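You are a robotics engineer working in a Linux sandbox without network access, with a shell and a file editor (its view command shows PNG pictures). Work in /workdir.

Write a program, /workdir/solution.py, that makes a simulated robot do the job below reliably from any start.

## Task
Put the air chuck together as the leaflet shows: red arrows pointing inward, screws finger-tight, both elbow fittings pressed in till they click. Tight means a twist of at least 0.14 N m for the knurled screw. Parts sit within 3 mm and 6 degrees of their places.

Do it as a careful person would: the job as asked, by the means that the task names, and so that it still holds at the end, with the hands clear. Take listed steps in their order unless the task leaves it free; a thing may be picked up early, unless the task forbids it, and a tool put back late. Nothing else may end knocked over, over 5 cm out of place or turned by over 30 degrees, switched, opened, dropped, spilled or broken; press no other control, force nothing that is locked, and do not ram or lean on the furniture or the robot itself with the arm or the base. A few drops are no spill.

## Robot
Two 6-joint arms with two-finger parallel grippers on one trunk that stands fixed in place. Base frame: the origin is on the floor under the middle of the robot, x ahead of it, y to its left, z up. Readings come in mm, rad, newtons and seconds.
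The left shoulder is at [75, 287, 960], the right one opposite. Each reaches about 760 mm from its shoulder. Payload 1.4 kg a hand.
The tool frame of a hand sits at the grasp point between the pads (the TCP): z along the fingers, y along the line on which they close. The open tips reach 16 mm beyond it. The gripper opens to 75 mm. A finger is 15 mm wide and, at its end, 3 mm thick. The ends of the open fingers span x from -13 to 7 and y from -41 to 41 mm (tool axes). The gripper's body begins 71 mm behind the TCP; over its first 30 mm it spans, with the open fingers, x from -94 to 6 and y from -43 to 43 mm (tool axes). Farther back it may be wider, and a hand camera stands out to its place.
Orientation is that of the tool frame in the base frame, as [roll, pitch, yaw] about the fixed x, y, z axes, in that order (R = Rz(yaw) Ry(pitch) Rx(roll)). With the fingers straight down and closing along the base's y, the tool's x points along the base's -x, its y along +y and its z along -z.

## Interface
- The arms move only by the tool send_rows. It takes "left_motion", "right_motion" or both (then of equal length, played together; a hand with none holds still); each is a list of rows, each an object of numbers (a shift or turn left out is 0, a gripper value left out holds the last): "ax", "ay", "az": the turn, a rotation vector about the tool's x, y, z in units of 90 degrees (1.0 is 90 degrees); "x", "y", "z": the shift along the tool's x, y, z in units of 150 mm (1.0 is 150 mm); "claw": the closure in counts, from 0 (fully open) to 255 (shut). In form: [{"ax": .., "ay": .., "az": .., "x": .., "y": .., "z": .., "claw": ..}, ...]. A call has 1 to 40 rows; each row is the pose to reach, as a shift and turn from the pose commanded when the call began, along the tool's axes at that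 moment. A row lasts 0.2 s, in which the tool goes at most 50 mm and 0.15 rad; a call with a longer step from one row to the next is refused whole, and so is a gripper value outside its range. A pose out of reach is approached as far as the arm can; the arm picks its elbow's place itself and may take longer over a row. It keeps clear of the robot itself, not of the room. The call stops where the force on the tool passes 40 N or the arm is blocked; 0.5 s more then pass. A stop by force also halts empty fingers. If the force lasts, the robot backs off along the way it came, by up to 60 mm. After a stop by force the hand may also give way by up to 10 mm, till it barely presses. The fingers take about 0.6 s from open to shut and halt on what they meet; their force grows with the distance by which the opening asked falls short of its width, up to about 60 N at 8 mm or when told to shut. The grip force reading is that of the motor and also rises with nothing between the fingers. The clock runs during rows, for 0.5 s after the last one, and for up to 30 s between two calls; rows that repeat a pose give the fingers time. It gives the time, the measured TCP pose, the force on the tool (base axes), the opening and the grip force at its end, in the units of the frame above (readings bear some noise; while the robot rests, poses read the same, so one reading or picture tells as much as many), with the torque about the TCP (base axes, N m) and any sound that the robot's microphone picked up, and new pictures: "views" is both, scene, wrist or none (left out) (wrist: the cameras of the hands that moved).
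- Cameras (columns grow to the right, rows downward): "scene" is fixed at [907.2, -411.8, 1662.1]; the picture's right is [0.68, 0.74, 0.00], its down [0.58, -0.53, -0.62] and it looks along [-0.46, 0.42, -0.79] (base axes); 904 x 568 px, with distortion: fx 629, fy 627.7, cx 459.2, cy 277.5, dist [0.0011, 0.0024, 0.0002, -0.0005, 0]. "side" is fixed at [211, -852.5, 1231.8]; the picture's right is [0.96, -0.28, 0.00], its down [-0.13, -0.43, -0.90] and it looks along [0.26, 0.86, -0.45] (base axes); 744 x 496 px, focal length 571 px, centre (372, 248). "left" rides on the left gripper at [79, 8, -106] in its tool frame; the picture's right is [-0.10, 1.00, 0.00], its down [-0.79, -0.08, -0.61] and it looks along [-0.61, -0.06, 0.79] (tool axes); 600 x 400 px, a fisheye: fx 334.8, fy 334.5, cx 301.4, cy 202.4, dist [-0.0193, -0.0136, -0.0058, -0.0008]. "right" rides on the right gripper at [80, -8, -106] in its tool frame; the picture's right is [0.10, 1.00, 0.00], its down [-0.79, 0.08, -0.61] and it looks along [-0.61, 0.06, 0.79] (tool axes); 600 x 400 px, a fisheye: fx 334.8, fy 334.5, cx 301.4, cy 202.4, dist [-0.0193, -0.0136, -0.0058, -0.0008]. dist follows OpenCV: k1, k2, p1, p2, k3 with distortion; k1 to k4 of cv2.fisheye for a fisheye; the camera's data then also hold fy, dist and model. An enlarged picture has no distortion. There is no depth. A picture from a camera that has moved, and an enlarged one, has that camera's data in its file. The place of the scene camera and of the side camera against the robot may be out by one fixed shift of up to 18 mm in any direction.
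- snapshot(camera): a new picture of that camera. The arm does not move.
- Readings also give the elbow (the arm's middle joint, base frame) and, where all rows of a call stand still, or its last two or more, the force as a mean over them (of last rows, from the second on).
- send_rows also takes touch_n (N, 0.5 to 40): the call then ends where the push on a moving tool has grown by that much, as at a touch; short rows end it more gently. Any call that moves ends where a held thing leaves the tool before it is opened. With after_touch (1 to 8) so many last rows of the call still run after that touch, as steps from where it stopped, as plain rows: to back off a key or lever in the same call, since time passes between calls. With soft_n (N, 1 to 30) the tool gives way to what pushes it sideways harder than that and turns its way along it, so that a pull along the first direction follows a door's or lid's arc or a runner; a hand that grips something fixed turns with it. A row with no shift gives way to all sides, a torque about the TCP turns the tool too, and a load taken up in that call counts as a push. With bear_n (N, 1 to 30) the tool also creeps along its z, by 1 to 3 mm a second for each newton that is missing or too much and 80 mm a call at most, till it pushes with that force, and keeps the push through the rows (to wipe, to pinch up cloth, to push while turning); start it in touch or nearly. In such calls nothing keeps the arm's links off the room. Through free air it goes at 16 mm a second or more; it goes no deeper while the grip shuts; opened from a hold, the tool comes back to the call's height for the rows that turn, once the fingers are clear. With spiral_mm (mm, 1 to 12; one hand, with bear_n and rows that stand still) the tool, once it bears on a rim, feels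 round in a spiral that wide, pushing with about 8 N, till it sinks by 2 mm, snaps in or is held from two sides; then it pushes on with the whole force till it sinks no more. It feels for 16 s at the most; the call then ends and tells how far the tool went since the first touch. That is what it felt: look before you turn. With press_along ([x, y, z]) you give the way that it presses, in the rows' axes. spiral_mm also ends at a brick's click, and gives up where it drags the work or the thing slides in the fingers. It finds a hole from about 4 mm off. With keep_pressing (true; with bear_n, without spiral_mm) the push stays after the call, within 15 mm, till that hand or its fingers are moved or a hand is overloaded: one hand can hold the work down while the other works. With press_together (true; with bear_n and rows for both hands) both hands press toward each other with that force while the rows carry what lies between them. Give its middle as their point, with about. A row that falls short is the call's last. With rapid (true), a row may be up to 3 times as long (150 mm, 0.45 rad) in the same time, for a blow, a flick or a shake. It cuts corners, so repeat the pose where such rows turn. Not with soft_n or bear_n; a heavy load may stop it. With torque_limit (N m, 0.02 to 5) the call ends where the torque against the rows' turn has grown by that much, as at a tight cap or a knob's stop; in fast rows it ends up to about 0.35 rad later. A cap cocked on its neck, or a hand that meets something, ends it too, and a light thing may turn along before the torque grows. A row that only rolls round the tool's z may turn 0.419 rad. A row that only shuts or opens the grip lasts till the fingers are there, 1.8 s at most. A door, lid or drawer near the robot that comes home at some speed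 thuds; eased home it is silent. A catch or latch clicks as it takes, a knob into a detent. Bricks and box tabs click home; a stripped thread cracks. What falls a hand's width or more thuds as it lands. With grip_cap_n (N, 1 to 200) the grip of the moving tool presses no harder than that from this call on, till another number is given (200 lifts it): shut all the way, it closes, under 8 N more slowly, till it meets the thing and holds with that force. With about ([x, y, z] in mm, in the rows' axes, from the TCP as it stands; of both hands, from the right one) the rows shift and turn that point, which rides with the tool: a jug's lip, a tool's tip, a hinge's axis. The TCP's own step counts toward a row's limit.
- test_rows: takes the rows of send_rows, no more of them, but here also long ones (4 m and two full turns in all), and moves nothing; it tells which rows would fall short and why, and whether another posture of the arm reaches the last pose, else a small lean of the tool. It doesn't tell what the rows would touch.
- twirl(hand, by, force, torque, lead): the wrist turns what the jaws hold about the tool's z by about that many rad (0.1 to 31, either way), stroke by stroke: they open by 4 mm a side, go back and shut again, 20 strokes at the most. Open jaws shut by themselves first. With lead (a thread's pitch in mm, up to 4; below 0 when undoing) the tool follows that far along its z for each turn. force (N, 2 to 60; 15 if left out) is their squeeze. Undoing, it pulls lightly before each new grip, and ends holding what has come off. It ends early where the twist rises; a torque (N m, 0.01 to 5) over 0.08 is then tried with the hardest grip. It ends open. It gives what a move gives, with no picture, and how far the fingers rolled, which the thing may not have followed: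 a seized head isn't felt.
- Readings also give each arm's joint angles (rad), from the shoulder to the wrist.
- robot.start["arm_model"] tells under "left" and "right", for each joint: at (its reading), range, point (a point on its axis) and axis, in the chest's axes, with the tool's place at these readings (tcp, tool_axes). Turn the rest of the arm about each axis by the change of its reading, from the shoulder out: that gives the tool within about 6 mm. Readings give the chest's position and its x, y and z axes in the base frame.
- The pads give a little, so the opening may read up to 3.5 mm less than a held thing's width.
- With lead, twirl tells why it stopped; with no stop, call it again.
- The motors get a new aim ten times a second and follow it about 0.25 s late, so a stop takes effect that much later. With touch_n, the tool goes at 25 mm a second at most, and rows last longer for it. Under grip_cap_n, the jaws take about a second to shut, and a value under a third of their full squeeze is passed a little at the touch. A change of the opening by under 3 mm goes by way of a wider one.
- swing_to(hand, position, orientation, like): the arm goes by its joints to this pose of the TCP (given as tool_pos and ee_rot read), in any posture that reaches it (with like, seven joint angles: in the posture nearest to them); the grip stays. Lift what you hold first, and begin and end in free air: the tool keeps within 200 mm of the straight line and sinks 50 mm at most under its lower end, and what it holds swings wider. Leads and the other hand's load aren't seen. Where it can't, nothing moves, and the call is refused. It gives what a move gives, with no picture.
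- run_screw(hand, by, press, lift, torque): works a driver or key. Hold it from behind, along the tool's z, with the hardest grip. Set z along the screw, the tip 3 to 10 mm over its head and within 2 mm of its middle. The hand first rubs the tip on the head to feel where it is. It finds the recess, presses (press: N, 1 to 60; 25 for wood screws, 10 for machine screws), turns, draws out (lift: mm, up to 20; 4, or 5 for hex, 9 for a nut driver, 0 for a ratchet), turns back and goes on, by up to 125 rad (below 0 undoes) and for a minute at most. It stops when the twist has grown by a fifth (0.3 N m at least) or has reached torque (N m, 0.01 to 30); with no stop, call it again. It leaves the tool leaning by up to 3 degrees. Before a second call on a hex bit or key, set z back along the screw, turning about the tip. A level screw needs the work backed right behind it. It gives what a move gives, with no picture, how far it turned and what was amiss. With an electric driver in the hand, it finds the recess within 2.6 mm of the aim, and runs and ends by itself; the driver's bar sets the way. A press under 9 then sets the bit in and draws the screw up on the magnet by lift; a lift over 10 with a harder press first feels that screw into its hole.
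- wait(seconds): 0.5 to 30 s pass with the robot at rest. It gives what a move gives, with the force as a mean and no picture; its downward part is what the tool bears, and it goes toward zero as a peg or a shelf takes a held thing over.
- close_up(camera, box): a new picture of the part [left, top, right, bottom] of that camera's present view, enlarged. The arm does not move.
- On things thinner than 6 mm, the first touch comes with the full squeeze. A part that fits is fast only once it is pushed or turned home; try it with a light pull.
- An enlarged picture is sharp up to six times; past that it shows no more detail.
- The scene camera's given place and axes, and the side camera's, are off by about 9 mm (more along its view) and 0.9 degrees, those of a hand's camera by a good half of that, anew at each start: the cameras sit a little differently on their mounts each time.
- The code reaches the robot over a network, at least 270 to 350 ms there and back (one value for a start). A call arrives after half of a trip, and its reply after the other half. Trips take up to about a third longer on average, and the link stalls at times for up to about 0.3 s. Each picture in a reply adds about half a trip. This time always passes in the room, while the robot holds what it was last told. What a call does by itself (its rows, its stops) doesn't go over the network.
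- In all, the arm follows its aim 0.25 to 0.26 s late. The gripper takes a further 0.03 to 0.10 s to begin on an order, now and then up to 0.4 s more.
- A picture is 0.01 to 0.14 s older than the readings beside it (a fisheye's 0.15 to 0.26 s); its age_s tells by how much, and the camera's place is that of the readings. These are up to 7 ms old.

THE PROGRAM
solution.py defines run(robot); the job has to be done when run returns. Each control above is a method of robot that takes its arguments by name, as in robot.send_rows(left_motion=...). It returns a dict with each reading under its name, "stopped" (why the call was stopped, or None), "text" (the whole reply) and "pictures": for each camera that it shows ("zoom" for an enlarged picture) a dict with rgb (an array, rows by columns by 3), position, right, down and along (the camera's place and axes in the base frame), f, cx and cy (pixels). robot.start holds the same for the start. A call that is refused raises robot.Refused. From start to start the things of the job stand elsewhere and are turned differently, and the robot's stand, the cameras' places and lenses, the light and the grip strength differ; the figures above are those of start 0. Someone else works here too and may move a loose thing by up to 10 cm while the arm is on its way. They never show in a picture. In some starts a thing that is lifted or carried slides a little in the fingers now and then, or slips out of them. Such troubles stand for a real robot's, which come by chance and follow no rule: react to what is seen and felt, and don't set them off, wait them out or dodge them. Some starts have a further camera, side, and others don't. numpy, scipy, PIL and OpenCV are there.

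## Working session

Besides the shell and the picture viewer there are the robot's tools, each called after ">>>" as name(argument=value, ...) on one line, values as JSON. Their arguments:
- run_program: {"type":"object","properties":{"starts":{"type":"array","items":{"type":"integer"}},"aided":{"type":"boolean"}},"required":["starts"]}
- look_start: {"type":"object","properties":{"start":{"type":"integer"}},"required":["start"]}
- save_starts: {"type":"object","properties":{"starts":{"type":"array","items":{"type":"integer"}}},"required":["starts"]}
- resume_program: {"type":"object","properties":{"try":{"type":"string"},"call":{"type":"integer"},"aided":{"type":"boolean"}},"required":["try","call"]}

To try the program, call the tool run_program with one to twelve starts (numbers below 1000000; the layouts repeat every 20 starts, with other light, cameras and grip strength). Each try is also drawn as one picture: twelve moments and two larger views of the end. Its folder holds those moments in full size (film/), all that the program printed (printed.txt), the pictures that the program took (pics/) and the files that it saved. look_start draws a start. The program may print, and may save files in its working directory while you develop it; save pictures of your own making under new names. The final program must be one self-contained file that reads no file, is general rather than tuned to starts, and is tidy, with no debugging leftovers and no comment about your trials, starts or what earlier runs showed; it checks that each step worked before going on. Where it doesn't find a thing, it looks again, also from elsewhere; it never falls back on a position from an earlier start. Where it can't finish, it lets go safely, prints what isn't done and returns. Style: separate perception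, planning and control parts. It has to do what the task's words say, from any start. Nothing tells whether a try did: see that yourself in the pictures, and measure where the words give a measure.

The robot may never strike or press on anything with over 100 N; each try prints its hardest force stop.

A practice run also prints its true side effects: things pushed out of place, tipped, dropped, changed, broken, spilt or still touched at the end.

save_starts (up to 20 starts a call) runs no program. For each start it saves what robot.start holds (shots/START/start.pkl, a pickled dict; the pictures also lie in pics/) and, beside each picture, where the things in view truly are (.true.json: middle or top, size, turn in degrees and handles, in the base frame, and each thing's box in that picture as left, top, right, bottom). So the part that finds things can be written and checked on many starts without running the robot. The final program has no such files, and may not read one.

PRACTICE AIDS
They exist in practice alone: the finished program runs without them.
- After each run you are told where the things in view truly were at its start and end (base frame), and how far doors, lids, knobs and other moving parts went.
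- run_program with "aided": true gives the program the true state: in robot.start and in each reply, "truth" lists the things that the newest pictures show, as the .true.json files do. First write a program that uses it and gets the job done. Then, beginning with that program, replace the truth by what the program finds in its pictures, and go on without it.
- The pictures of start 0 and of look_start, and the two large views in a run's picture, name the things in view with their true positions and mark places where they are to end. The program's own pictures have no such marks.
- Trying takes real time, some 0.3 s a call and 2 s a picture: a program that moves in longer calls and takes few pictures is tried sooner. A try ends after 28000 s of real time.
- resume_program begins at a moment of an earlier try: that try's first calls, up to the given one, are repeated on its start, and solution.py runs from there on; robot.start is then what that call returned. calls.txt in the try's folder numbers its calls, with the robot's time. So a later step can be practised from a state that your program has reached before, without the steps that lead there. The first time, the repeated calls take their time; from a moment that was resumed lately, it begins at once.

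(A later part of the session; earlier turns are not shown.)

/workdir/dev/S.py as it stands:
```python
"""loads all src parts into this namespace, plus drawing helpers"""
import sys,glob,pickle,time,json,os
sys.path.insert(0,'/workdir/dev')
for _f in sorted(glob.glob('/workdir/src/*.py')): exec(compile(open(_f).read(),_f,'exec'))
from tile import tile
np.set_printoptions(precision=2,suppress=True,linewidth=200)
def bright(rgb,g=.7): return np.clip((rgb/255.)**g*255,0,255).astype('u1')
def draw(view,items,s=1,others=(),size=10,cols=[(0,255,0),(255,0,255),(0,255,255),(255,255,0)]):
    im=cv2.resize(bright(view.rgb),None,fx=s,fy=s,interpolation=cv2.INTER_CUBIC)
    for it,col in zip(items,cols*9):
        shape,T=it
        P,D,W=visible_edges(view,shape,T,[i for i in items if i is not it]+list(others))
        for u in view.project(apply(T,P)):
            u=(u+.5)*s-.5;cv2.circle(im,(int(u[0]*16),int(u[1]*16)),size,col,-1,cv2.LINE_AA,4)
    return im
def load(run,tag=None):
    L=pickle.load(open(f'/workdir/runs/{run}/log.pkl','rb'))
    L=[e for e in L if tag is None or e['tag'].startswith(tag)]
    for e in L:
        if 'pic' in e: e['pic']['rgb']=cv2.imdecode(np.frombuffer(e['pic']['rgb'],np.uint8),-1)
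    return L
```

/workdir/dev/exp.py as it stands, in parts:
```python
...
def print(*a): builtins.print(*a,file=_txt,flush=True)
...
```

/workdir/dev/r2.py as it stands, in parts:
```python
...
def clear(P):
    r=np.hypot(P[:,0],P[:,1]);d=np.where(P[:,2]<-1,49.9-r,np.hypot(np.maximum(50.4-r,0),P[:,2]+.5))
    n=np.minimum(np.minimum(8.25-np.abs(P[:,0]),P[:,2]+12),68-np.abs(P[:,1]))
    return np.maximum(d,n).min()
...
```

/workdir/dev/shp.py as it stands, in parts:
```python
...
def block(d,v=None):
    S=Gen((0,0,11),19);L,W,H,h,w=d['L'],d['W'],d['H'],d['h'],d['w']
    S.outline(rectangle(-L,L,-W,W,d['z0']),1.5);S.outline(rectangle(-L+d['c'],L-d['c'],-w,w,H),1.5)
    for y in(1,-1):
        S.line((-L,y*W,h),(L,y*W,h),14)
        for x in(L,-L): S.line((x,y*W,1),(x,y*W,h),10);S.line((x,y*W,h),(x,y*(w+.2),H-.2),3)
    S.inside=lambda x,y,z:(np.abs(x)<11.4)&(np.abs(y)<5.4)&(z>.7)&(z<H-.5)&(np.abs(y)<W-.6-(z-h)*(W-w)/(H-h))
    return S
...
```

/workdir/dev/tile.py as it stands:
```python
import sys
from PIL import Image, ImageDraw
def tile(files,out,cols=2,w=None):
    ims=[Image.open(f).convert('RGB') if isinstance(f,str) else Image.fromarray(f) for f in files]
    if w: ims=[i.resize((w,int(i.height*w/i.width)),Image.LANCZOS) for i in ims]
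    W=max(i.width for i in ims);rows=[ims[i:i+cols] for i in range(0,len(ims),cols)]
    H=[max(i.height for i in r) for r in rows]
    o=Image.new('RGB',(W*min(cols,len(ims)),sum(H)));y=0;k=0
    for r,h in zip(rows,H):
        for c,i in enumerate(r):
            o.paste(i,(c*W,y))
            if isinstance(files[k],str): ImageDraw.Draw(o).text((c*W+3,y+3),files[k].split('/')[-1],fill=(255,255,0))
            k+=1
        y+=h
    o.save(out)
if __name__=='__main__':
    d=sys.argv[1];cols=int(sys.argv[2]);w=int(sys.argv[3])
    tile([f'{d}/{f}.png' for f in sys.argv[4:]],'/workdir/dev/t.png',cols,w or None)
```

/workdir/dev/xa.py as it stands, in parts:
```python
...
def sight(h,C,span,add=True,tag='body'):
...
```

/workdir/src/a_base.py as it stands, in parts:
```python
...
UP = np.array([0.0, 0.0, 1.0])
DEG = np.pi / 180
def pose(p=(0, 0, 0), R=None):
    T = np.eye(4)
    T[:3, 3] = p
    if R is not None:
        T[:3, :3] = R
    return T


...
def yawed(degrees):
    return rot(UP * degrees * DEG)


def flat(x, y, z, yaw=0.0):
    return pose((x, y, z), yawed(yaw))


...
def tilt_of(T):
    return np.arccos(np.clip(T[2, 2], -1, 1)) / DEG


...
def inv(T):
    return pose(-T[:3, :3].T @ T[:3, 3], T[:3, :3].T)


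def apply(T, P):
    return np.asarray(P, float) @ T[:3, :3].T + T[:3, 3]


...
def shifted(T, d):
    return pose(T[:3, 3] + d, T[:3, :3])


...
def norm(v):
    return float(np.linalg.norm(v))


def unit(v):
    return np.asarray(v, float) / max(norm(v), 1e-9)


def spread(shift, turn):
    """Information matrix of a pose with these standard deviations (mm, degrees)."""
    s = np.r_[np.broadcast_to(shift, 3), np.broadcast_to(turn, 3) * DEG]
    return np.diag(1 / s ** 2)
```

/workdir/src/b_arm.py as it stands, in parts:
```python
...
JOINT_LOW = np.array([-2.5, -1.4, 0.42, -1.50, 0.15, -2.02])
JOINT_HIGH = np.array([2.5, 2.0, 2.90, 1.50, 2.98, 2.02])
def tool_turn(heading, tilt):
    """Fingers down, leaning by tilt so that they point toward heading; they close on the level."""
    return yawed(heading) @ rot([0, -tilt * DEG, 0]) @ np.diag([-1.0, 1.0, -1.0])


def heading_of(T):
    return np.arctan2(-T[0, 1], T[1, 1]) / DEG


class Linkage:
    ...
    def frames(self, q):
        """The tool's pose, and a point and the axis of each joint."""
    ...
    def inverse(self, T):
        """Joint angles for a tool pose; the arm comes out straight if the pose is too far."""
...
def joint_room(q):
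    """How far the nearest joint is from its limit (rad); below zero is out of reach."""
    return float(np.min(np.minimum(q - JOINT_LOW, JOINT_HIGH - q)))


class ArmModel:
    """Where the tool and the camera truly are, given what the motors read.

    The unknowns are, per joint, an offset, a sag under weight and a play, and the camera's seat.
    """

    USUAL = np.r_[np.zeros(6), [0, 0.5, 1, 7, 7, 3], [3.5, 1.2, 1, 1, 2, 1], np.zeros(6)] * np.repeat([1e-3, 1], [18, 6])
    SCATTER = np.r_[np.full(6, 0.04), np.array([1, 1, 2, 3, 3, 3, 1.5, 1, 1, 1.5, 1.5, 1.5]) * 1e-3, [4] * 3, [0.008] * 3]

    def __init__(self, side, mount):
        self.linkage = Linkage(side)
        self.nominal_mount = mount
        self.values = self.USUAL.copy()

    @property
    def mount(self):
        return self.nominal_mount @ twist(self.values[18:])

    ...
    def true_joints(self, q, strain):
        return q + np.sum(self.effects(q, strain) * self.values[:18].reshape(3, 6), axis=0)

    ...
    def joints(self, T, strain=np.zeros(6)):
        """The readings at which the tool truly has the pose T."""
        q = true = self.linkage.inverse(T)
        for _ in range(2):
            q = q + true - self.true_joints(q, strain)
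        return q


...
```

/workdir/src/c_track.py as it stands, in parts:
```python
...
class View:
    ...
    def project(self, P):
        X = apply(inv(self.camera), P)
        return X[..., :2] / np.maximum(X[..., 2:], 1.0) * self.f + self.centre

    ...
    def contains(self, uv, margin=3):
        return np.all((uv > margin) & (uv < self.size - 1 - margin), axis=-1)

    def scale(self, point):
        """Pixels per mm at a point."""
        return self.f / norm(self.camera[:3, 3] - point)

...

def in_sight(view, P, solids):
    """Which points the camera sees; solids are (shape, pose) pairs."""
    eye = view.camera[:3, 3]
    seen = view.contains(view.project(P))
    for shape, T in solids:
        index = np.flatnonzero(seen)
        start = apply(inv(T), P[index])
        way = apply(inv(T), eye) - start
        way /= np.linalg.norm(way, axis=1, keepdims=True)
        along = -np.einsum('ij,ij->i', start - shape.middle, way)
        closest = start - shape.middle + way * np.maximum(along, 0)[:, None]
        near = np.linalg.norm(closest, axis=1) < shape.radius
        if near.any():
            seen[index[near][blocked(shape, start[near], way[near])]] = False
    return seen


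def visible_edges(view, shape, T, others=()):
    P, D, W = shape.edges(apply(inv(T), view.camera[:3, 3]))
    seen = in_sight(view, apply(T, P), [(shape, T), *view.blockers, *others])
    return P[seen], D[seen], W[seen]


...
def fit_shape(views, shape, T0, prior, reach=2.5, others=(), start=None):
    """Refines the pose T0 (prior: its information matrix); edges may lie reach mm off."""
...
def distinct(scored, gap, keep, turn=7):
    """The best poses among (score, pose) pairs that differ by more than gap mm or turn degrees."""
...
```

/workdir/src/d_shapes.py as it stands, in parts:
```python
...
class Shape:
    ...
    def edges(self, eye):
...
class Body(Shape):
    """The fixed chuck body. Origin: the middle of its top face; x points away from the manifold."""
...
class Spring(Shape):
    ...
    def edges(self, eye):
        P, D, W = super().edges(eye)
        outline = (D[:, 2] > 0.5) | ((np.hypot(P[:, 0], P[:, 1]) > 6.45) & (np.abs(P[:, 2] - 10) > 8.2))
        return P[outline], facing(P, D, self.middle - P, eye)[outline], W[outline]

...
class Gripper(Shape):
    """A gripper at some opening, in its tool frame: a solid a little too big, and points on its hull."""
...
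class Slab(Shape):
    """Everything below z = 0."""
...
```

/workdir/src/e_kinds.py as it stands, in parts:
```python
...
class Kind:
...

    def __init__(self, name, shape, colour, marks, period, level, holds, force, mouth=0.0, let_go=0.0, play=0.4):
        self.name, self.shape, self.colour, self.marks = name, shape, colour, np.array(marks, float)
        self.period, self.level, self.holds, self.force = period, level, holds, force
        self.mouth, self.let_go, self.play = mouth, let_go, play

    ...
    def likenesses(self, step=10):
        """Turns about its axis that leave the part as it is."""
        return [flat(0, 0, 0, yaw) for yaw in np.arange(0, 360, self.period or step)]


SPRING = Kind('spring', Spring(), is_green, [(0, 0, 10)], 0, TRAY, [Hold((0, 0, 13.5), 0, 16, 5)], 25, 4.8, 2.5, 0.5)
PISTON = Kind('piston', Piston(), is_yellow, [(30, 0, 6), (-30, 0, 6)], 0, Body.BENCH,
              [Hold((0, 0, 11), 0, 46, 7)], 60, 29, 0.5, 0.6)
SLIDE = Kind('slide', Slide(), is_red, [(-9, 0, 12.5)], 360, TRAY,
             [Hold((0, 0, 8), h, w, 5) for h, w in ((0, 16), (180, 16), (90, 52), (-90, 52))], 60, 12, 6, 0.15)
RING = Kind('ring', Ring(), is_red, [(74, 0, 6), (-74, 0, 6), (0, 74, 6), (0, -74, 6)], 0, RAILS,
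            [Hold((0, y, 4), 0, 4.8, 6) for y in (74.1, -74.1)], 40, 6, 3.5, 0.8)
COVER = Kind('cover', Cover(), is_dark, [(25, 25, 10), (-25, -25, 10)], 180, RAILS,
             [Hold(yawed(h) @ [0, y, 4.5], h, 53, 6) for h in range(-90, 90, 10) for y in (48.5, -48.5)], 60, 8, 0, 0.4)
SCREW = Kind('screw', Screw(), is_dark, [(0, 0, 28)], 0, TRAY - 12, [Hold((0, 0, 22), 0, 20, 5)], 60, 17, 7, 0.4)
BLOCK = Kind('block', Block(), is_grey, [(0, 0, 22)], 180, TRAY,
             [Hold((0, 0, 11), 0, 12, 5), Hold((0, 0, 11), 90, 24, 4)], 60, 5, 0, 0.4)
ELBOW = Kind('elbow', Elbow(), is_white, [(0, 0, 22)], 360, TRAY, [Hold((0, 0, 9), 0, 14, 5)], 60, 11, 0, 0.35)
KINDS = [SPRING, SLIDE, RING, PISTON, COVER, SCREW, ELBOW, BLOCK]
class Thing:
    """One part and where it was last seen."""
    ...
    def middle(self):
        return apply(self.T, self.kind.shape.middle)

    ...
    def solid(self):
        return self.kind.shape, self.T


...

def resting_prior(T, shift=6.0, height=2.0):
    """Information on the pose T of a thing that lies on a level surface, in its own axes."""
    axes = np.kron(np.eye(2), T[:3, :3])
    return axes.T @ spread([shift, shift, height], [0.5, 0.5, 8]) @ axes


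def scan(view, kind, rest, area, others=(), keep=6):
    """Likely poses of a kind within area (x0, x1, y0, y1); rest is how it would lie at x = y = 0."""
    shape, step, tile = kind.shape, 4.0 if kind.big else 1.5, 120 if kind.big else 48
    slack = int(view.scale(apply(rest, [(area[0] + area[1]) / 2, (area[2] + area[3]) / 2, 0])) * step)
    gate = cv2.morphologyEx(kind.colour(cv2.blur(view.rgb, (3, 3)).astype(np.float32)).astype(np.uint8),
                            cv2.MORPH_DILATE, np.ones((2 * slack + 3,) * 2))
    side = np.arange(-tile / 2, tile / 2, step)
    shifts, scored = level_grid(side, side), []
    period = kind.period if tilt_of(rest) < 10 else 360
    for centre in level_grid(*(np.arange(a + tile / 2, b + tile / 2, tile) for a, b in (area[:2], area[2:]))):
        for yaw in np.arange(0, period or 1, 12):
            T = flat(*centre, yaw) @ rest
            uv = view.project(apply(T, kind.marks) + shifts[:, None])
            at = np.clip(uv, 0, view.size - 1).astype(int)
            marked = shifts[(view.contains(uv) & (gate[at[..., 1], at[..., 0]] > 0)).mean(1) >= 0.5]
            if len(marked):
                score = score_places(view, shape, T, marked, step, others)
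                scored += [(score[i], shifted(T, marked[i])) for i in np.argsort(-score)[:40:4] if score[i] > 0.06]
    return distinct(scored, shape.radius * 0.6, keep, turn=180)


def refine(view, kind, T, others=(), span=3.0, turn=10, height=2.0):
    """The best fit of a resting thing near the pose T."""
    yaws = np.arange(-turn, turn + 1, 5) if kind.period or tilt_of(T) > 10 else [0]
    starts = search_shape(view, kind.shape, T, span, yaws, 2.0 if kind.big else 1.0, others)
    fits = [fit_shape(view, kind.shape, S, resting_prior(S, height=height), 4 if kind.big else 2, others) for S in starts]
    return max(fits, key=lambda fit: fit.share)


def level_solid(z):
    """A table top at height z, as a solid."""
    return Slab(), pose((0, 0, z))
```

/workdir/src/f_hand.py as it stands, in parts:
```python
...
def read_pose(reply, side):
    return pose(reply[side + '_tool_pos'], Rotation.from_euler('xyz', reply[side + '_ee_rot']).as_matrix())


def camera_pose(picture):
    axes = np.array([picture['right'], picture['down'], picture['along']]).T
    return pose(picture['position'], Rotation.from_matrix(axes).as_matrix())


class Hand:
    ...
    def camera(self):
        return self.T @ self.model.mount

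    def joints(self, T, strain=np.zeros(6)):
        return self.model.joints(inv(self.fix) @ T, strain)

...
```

```bash
cd /workdir
python - <<'E'
s=open('src/e_kinds.py').read()
s=s.replace('''    gate = cv2.morphologyEx(kind.colour(cv2.blur(view.rgb, (3, 3)).astype(np.float32)).astype(np.uint8),
                            cv2.MORPH_DILATE, np.ones((2 * slack + 3,) * 2))
''','''    gate = kind.colour(cv2.blur(view.rgb, (3, 3)).astype(np.float32)).astype(np.uint8)
    if alone and not kind.big:
        _, labels, stats, _ = cv2.connectedComponentsWithStats(gate)
        gate[(stats[:, 2:4].max(1) > 70 * scale)[labels]] = 0
    gate = cv2.dilate(gate, np.ones((2 * int(scale * step) + 3,) * 2))
''').replace('''    slack = int(view.scale(apply(rest, [(area[0] + area[1]) / 2, (area[2] + area[3]) / 2, 0])) * step)
''','''    scale = view.scale(np.array([(area[0] + area[1]) / 2, (area[2] + area[3]) / 2, rest[2, 3]]))
''').replace('''others=(), keep=6):
    """Likely poses of a kind within area (x0, x1, y0, y1); rest is how it would lie at x = y = 0."""''','''others=(), keep=6, alone=True):
    """Likely poses of a kind within area (x0, x1, y0, y1); rest is how it would lie at x = y = 0.

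    With alone, only patches of its colour that are not much larger than itself are tried.
    """''').replace("    period = kind.period if tilt_of(rest) < 10 else 360\n","    period = kind.period if tilt_of(rest) < 10 else 360\n    turn = 20 if kind.big else 12\n").replace("np.arange(0, period or 1, 12)","np.arange(0, period or 1, turn)")
s=s.replace("return distinct(scored, shape.radius * 0.6, keep, turn=180)","return distinct(scored, shape.radius, keep, turn=181)")
s=s.replace("force, mouth=0.0, let_go=0.0, play=0.4):","force, mouth=0.0, let_go=0.0, play=0.4, weight=0.0):").replace("self.mouth, self.let_go, self.play = mouth, let_go, play","self.mouth, self.let_go, self.play, self.weight = mouth, let_go, play, weight")
s=s.replace('''def level_solid(z):
    """A table top at height z, as a solid."""
    return Slab(), pose((0, 0, z))
''','''def level_solid(z):
    """A table top at height z, as a solid."""
    return Slab(), pose((0, 0, z))


def prior_about(T, frame, shift, turn):
    """Information on the pose T, from standard deviations along and about the axes of another frame."""
    X = inv(frame) @ T
    R = X[:3, :3]
    carry = np.block([[R, np.cross(X[:3, 3], R.T).T], [np.zeros((3, 3)), R]])
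    return carry.T @ spread(shift, turn) @ carry
''')
a=s.index('def resting_prior');b=s.index('def scan(')
s=s[:a]+s[b:]
s=s.replace('''    fits = [fit_shape(view, kind.shape, S, resting_prior(S, height=height), 4 if kind.big else 2, others) for S in starts]
''','''    fits = [fit_shape(view, kind.shape, S, prior_about(S, pose(S[:3, 3]), [6, 6, height], [0.7, 0.7, 8]),
                      4 if kind.big else 2, others) for S in starts]
''')
open('src/e_kinds.py','w').write(s)
s=open('src/b_arm.py').read()
s=s.replace("[4] * 3, [0.008] * 3]","4, 4, 8, [0.008] * 3]")
s=s.replace('''    def joints(self, T, strain=np.zeros(6)):''','''    def room(self, T):
        """How far the tool pose T keeps the joints from their limits."""
        return joint_room(self.linkage.inverse(T) - self.values[:6])

    def joints(self, T, strain=np.zeros(6)):''')
s=s.replace("        for _ in range(2):\n            q = q + true - self.true_joints(q, strain)\n        return q","        q = q - self.values[:6]\n        return q + true - self.true_joints(q, strain)")
open('src/b_arm.py','w').write(s)
E
cat > src/e_plan.py <<'E'


# ======================================================================================
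# Planning: grips, clearances, view points and paths
# ======================================================================================

FINGERTIP = np.array([3.0, 0.0, 16.0])


def clearance(points, solids, enough=30.0):
    """The least distance of points from (shape, pose) solids, up to enough."""
    least = enough
    for shape, T in solids:
        P = apply(inv(T), points)
        P = P[np.linalg.norm(P - shape.middle, axis=1) < shape.radius + least]
        if len(P):
            least = min(least, float(shape.distance(*P.T).min()))
    return least


def arm_balls(model, q, width):
    """Centres and radii of balls that cover an arm from its elbow to its fingertips."""
    T, P, _ = model.linkage.frames(q + model.values[:6])
    w = width / 2
    hand = [(0, w, 5), (0, -w, 5), (-15, w, -25), (-15, -w, -25), (-40, 30, -65), (-40, -30, -65), (-44, 0, -100),
            (-44, 0, -145), (85, 0, -112), (35, 0, -118)]
    centres = np.vstack([apply(T, hand), P[4], np.linspace(P[3], P[2], 5)])
    return centres, np.array([14, 14, 28, 28, 48, 48, 62, 50, 32, 25, 50, 50, 45, 45, 45, 50])


def balls_gap(a, b):
    return float(np.min(np.linalg.norm(a[0][:, None] - b[0], axis=2) - a[1][:, None] - b[1]))


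def grip_pose(hold, tilt):
    """The tool's pose in the part's frame."""
    R = tool_turn(hold.heading, tilt)
    return pose(hold.point - R @ FINGERTIP, R)


class Move:
    """How one arm takes a part from the pose start to the pose goal with one grip."""

    def __init__(self, score, side, hold, grip, start, goal, spare):
        self.score, self.side, self.hold, self.grip = score, side, hold, grip
        self.start, self.goal, self.spare = start, goal, spare


def best_stance(model, hull, grip, poses, lifts, solids, wanted):
    """Of the part's poses, the one that leaves the gripping hand most room: (score, clearance, pose)."""
    best = (-np.inf, 0, None)
    for T in poses:
        tools = [shifted(T @ grip, UP * lift) for lift in lifts]
        room = model.room(tools[0])
        room = min(room, model.room(tools[-1])) if room > 0.02 else room
        ease = 0.6 * np.tanh(room / 0.25)
        if room > 0.02 and ease + 1 > best[0]:
            gap = min(clearance(apply(tool, hull), solids, 2 * wanted) for tool in tools[:-1])
            if gap > 0.3:
                best = max(best, (ease + np.tanh(gap / wanted), gap, T), key=lambda b: b[0])
    return best


def plan_move(side, model, kind, start, goals, grips, near_start, near_goal, let_go, rise):
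    """The best Move among grips, (hold, tool pose) pairs, or None."""
    best, hulls = None, {}
    starts = [start @ turn for turn in kind.likenesses()]
    for hold, grip in grips:
        if hold.width not in hulls:
            hulls[hold.width] = [Gripper(w).hull(model.mount) for w in (hold.opening, hold.width + 3.2)]
        wide, narrow = hulls[hold.width]
        at_goal, gap, goal = best_stance(model, narrow, grip, goals, (let_go, let_go + 12, rise), near_goal, 3)
        if goal is None or (best and at_goal + 1.6 < best.score):
            continue
        at_start, _, first = best_stance(model, wide, grip, starts, (0, 15, 30), near_start, 3)
        score = at_goal + at_start - 0.3 * abs(grip[2, 0])
        if first is not None and (not best or score > best.score):
            best = Move(score, side, hold, grip, first, goal, np.clip(0.6 + gap, 1.6, 4))
    return best


def usual_grips(kind):
    return [(hold, grip_pose(hold, tilt)) for hold in kind.holds for tilt in np.arange(0, 53, 2 if kind is SPRING else 4)]


def look_pose(model, target, distance, heading, elevation, above=15):
    """The tool pose whose camera sees the target that many degrees above the picture's middle."""
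    R = tool_turn(heading, 52.3 + above - elevation)
    way = yawed(heading) @ [np.cos(elevation * DEG), 0, -np.sin(elevation * DEG)]
    return pose(target - distance * way - R @ model.mount[:3, 3], R)


def plan_look(model, shape, T, solids, other_arm, other_eye=None, shunned=()):
    """The tool pose from which most of a part shows, if given then across another camera's line of sight."""
    target, best = apply(T, shape.middle), (0, None)
    hull = Gripper(75).hull(model.mount)[::3]
    for distance in (210, 260, 320):
        for heading in range(-105, 106, 15):
            for elevation in (18, 28, 38, 48, 58, 68):
                tool = look_pose(model, target, distance, heading, elevation)
                eye = (tool @ model.mount)[:3, 3]
                merit = (260 / distance) ** 0.4 * (1 + elevation / 150)
                if other_eye is not None:
                    merit *= norm(np.cross(unit(eye - target), unit(other_eye - target)))
                if merit < best[0] or model.room(tool) < 0.04 or any(norm(eye - e) < 70 for e in shunned):
                    continue
                balls = arm_balls(model, model.joints(tool), 75)
                if balls_gap(balls, other_arm) < 20 or clearance(apply(tool, hull), solids) < 25:
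                    continue
                P = shape.edges(apply(inv(T), eye))[0]
                P = apply(T, P[::1 + len(P) // 80])
                own = unhidden(eye, P, [(shape, T)])
                shown = unhidden(eye, P[own], [*solids, (Gripper(75), tool)]).sum() / max(own.sum(), 1)
                best = max(best, (merit * shown, tool), key=lambda b: b[0])
    return best[1]


def within_limits(q):
    return np.clip(q, JOINT_LOW + 0.01, JOINT_HIGH - 0.01)


def plan_path(model, q0, q1, points, solids):
    """Joint angles from q0 to q1: up, across and down, no higher than it takes to keep points clear."""
    def gap(q):
        return clearance(apply(model.tool(q), points), solids)

    def at_height(q, z):
        T = model.tool(q)
        return within_limits(model.joints(shifted(T, UP * (z - T[2, 3]))))

    A, B = model.tool(q0), model.tool(q1)
    n = int(max(norm(A[:3, 3] - B[:3, 3]) / 20, np.abs(q1 - q0).max() / 0.1)) + 2
    ends = [min(gap(q) - 1, 15) for q in (q0, q1)]
    wanted = np.minimum(np.minimum(ends[0] + 2 * np.arange(n), ends[1] + 2 * np.arange(n)[::-1]), 15)
    for lift in (0, 15, 30, 50, 75, 100, 130):
        heights = np.maximum(np.linspace(A[2, 3], B[2, 3], n), min(A[2, 3], B[2, 3]) + lift)
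        if lift > abs(A[2, 3] - B[2, 3]):
            heights[:] = heights.max()
        across = [at_height(q, z) for q, z in zip(np.linspace(q0, q1, n), heights)]
        if all(gap(q) >= least for q, least in zip(across, wanted)):
            break
    up = [at_height(q0, z) for z in np.arange(A[2, 3], heights[0] - 1, 8)]
    down = [at_height(q1, z) for z in np.arange(B[2, 3], heights[-1] - 1, 8)][::-1]
    return np.array([q0, *up[1:], *across, *down[:-1], q1])
E
python - <<'E'
s=open('/workdir/src/c_track.py').read()
a=s.index('def in_sight(');b=s.index('    for shape, T in solids:')
s=s[:a]+'''def unhidden(eye, P, solids):
    """Which points can be seen from the eye; solids are (shape, pose) pairs."""
    seen = np.ones(len(P), bool)
'''+s[b:]
s=s.replace('''def visible_edges(view''','''def in_sight(view, P, solids):
    seen = view.contains(view.project(P))
    seen[seen] = unhidden(view.camera[:3, 3], P[seen], solids)
    return seen


def visible_edges(view''')
open('/workdir/src/c_track.py','w').write(s)
E
cat > dev/p1.py <<'E'
from S import *
st=pickle.load(open('/workdir/shots/0/start.pkl','rb'))
M={s:ArmModel(s,inv(read_pose(st,s))@camera_pose(st['pictures'][s])) for s in('left','right')}
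B=flat(564,1,804);body=[(Body(),B)]
G=dict(spring=[flat(*p,-49) for p in Body.POCKETS],piston=[flat(0,0,-29)],slide=[flat(0,41,-12,90),flat(0,-41,-12,-90)],ring=[flat(0,0,-6)],cover=[flat(0,0,0)],
 screw=[flat(*p,-7) for p in Body.SCREW_HOLES],block=[flat(0,0,0,a)@flat(42,0,5) for a in(0,90,180,270)],elbow=[flat(*p,-30) for p in Body.PORTS])
for start in map(int,sys.argv[1:]):
    tr=json.load(open(f'/workdir/shots/{start}/pics/000_scene.true.json'))['things'];loose=[]
    for t in tr:
        k=[k for k in KINDS if k.name==t['name'].split()[-1]]
        if k: loose.append(Thing(k[0],flat(*t['centre'][:2],t['foot_top_z'][0],t['yaw']+(90 if k[0] is COVER else 0))))
    bl=[t for t in loose if t.kind is BLOCK]
    for i in(1.1,2.2): loose.append(Thing(ELBOW,shifted(bl[-1].T,(bl[-1].T-bl[-2].T)[:3,3]*i)))
    fitted=[]
    for k in(SPRING,PISTON,SLIDE,RING,COVER,SCREW,BLOCK,ELBOW):
        for g in G[k.name]:
            th=[t for t in loose if t.kind is k][0];loose.remove(th);side='left' if th.T[1,3]>0 else 'right';t0=time.time()
            m=plan_move(side,M[side],k,th.T,[B@g@l for l in k.likenesses()],usual_grips(k),[t.solid for t in loose]+[level_solid(max(th.T[2,3],758 if k is SCREW else 0)-(14 if k in(RING,COVER) else 0))],body+fitted,k.let_go,k.mouth+(50 if k is SPRING else 10))
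            if m: print(start,k.name,g[:2,3].round(),'sc %.2f tilt %.0f pick hd %.0f place hd %.0f'%(m.score,180-tilt_of(m.grip),heading_of(m.start@m.grip),heading_of(m.goal@m.grip)),m.hold.point.round(),m.hold.width,'spare %.1f'%m.spare,'room %.2f %.2f'%(M[side].room(m.start@m.grip),M[side].room(m.goal@m.grip)),'%.1fs'%(time.time()-t0))
            else: print(start,k.name,g[:2,3],'NONE')
            fitted.append((k.shape,B@g))
E
cd dev; python p1.py 0 3
```

```text
0 spring [28.  0.] sc 2.93 tilt 40 pick hd -50 place hd -20 [ 0.  0. 14.] 16 spare 4.0 room 0.75 0.72 1.1s
0 spring [-14.    24.25] NONE
0 spring [-14. -24.] sc 2.84 tilt 40 pick hd 60 place hd -80 [ 0.  0. 14.] 16 spare 4.0 room 0.73 0.54 1.6s
0 piston [0. 0.] sc 2.95 tilt 32 pick hd 14 place hd -30 [ 0.  0. 11.] 46 spare 4.0 room 0.81 0.63 0.9s
0 slide [ 0. 41.] sc 2.00 tilt 24 pick hd -86 place hd -0 [0. 0. 8.] 52 spare 1.6 room 0.69 0.31 0.1s
0 slide [  0. -41.] sc 2.67 tilt 52 pick hd -4 place hd -90 [0. 0. 8.] 16 spare 4.0 room 0.39 0.31 0.1s
0 ring [0. 0.] sc 2.32 tilt 0 pick hd -110 place hd -130 [  0. -74.   4.] 4.8 spare 2.1 room 0.31 0.26 1.2s
0 cover [0. 0.] sc 2.70 tilt 28 pick hd -11 place hd -0 [  0. -48.   4.] 53 spare 3.2 room 0.99 0.54 1.0s
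0 screw [42. 42.] sc 2.89 tilt 48 pick hd -40 place hd 30 [ 0.  0. 22.] 20 spare 4.0 room 0.66 0.66 0.3s
0 screw [ 42. -42.] sc 2.93 tilt 40 pick hd 60 place hd 30 [ 0.  0. 22.] 20 spare 4.0 room 0.77 0.73 0.5s
0 screw [-42.  42.] sc 2.96 tilt 32 pick hd 50 place hd 40 [ 0.  0. 22.] 20 spare 4.0 room 0.92 0.67 0.7s
0 screw [-42. -42.] sc 3.00 tilt 20 pick hd -40 place hd 30 [ 0.  0. 22.] 20 spare 4.0 room 1.03 0.58 1.1s
0 block [42.  0.] sc 2.60 tilt 40 pick hd 3 place hd -0 [ 0.  0. 11.] 12 spare 4.0 room 0.33 0.33 0.1s
0 block [ 0. 42.] sc 2.69 tilt 40 pick hd 87 place hd -0 [ 0.  0. 11.] 24 spare 4.0 room 0.41 0.43 0.1s
0 block [-42.   0.] sc 2.86 tilt 28 pick hd 3 place hd -0 [ 0.  0. 11.] 12 spare 4.0 room 0.49 0.59 0.2s
0 block [ -0. -42.] sc 2.80 tilt 28 pick hd -93 place hd -0 [ 0.  0. 11.] 24 spare 4.0 room 0.36 0.47 0.1s
0 elbow [-106.   25.] sc 3.02 tilt 16 pick hd -3 place hd -0 [0. 0. 9.] 14 spare 4.0 room 0.78 0.55 0.1s
0 elbow [-106.  -25.] sc 3.04 tilt 16 pick hd -3 place hd -0 [0. 0. 9.] 14 spare 4.0 room 0.85 0.74 0.1s
3 spring [28.  0.] sc 2.92 tilt 40 pick hd 83 place hd -20 [ 0.  0. 14.] 16 spare 4.0 room 0.69 0.72 1.1s
3 spring [-14.    24.25] NONE
3 spring [-14. -24.] sc 2.83 tilt 40 pick hd 63 place hd -80 [ 0.  0. 14.] 16 spare 4.0 room 0.59 0.54 1.6s
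3 piston [0. 0.] sc 2.91 tilt 44 pick hd 9 place hd -30 [ 0.  0. 11.] 46 spare 4.0 room 0.68 1.03 0.4s
3 slide [ 0. 41.] sc 2.00 tilt 24 pick hd -83 place hd -0 [0. 0. 8.] 52 spare 1.6 room 0.62 0.31 0.1s
3 slide [  0. -41.] sc 2.56 tilt 52 pick hd -1 place hd -90 [0. 0. 8.] 16 spare 4.0 room 0.24 0.31 0.0s
3 ring [0. 0.] sc 2.37 tilt 0 pick hd 89 place hd 70 [ 0. 74.  4.] 4.8 spare 2.1 room 0.37 0.26 1.1s
3 cover [0. 0.] sc 2.68 tilt 28 pick hd 64 place hd 50 [-37.  31.   4.] 53 spare 3.2 room 0.57 0.50 1.3s
3 screw [42. 42.] sc 2.89 tilt 48 pick hd -32 place hd 30 [ 0.  0. 22.] 20 spare 4.0 room 0.67 0.66 0.6s
3 screw [ 42. -42.] sc 2.93 tilt 40 pick hd 58 place hd 30 [ 0.  0. 22.] 20 spare 4.0 room 0.79 0.73 0.7s
3 screw [-42.  42.] sc 2.96 tilt 32 pick hd 48 place hd 40 [ 0.  0. 22.] 20 spare 4.0 room 0.92 0.67 0.8s
3 screw [-42. -42.] sc 3.00 tilt 20 pick hd -12 place hd 30 [ 0.  0. 22.] 20 spare 4.0 room 1.09 0.58 1.1s
3 block [42.  0.] sc 2.58 tilt 40 pick hd 11 place hd -0 [ 0.  0. 11.] 12 spare 4.0 room 0.31 0.33 0.1s
3 block [ 0. 42.] sc 2.63 tilt 40 pick hd 95 place hd -0 [ 0.  0. 11.] 24 spare 4.0 room 0.30 0.43 0.1s
3 block [-42.   0.] sc 2.87 tilt 28 pick hd 11 place hd -0 [ 0.  0. 11.] 12 spare 4.0 room 0.51 0.59 0.2s
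3 block [ -0. -42.] sc 2.83 tilt 28 pick hd -85 place hd -0 [ 0.  0. 11.] 24 spare 4.0 room 0.46 0.47 0.1s
3 elbow [-106.   25.] sc 3.02 tilt 16 pick hd 5 place hd -0 [0. 0. 9.] 14 spare 4.0 room 0.84 0.55 0.1s
3 elbow [-106.  -25.] sc 3.04 tilt 16 pick hd 5 place hd -0 [0. 0. 9.] 14 spare 4.0 room 0.94 0.74 0.1s
```

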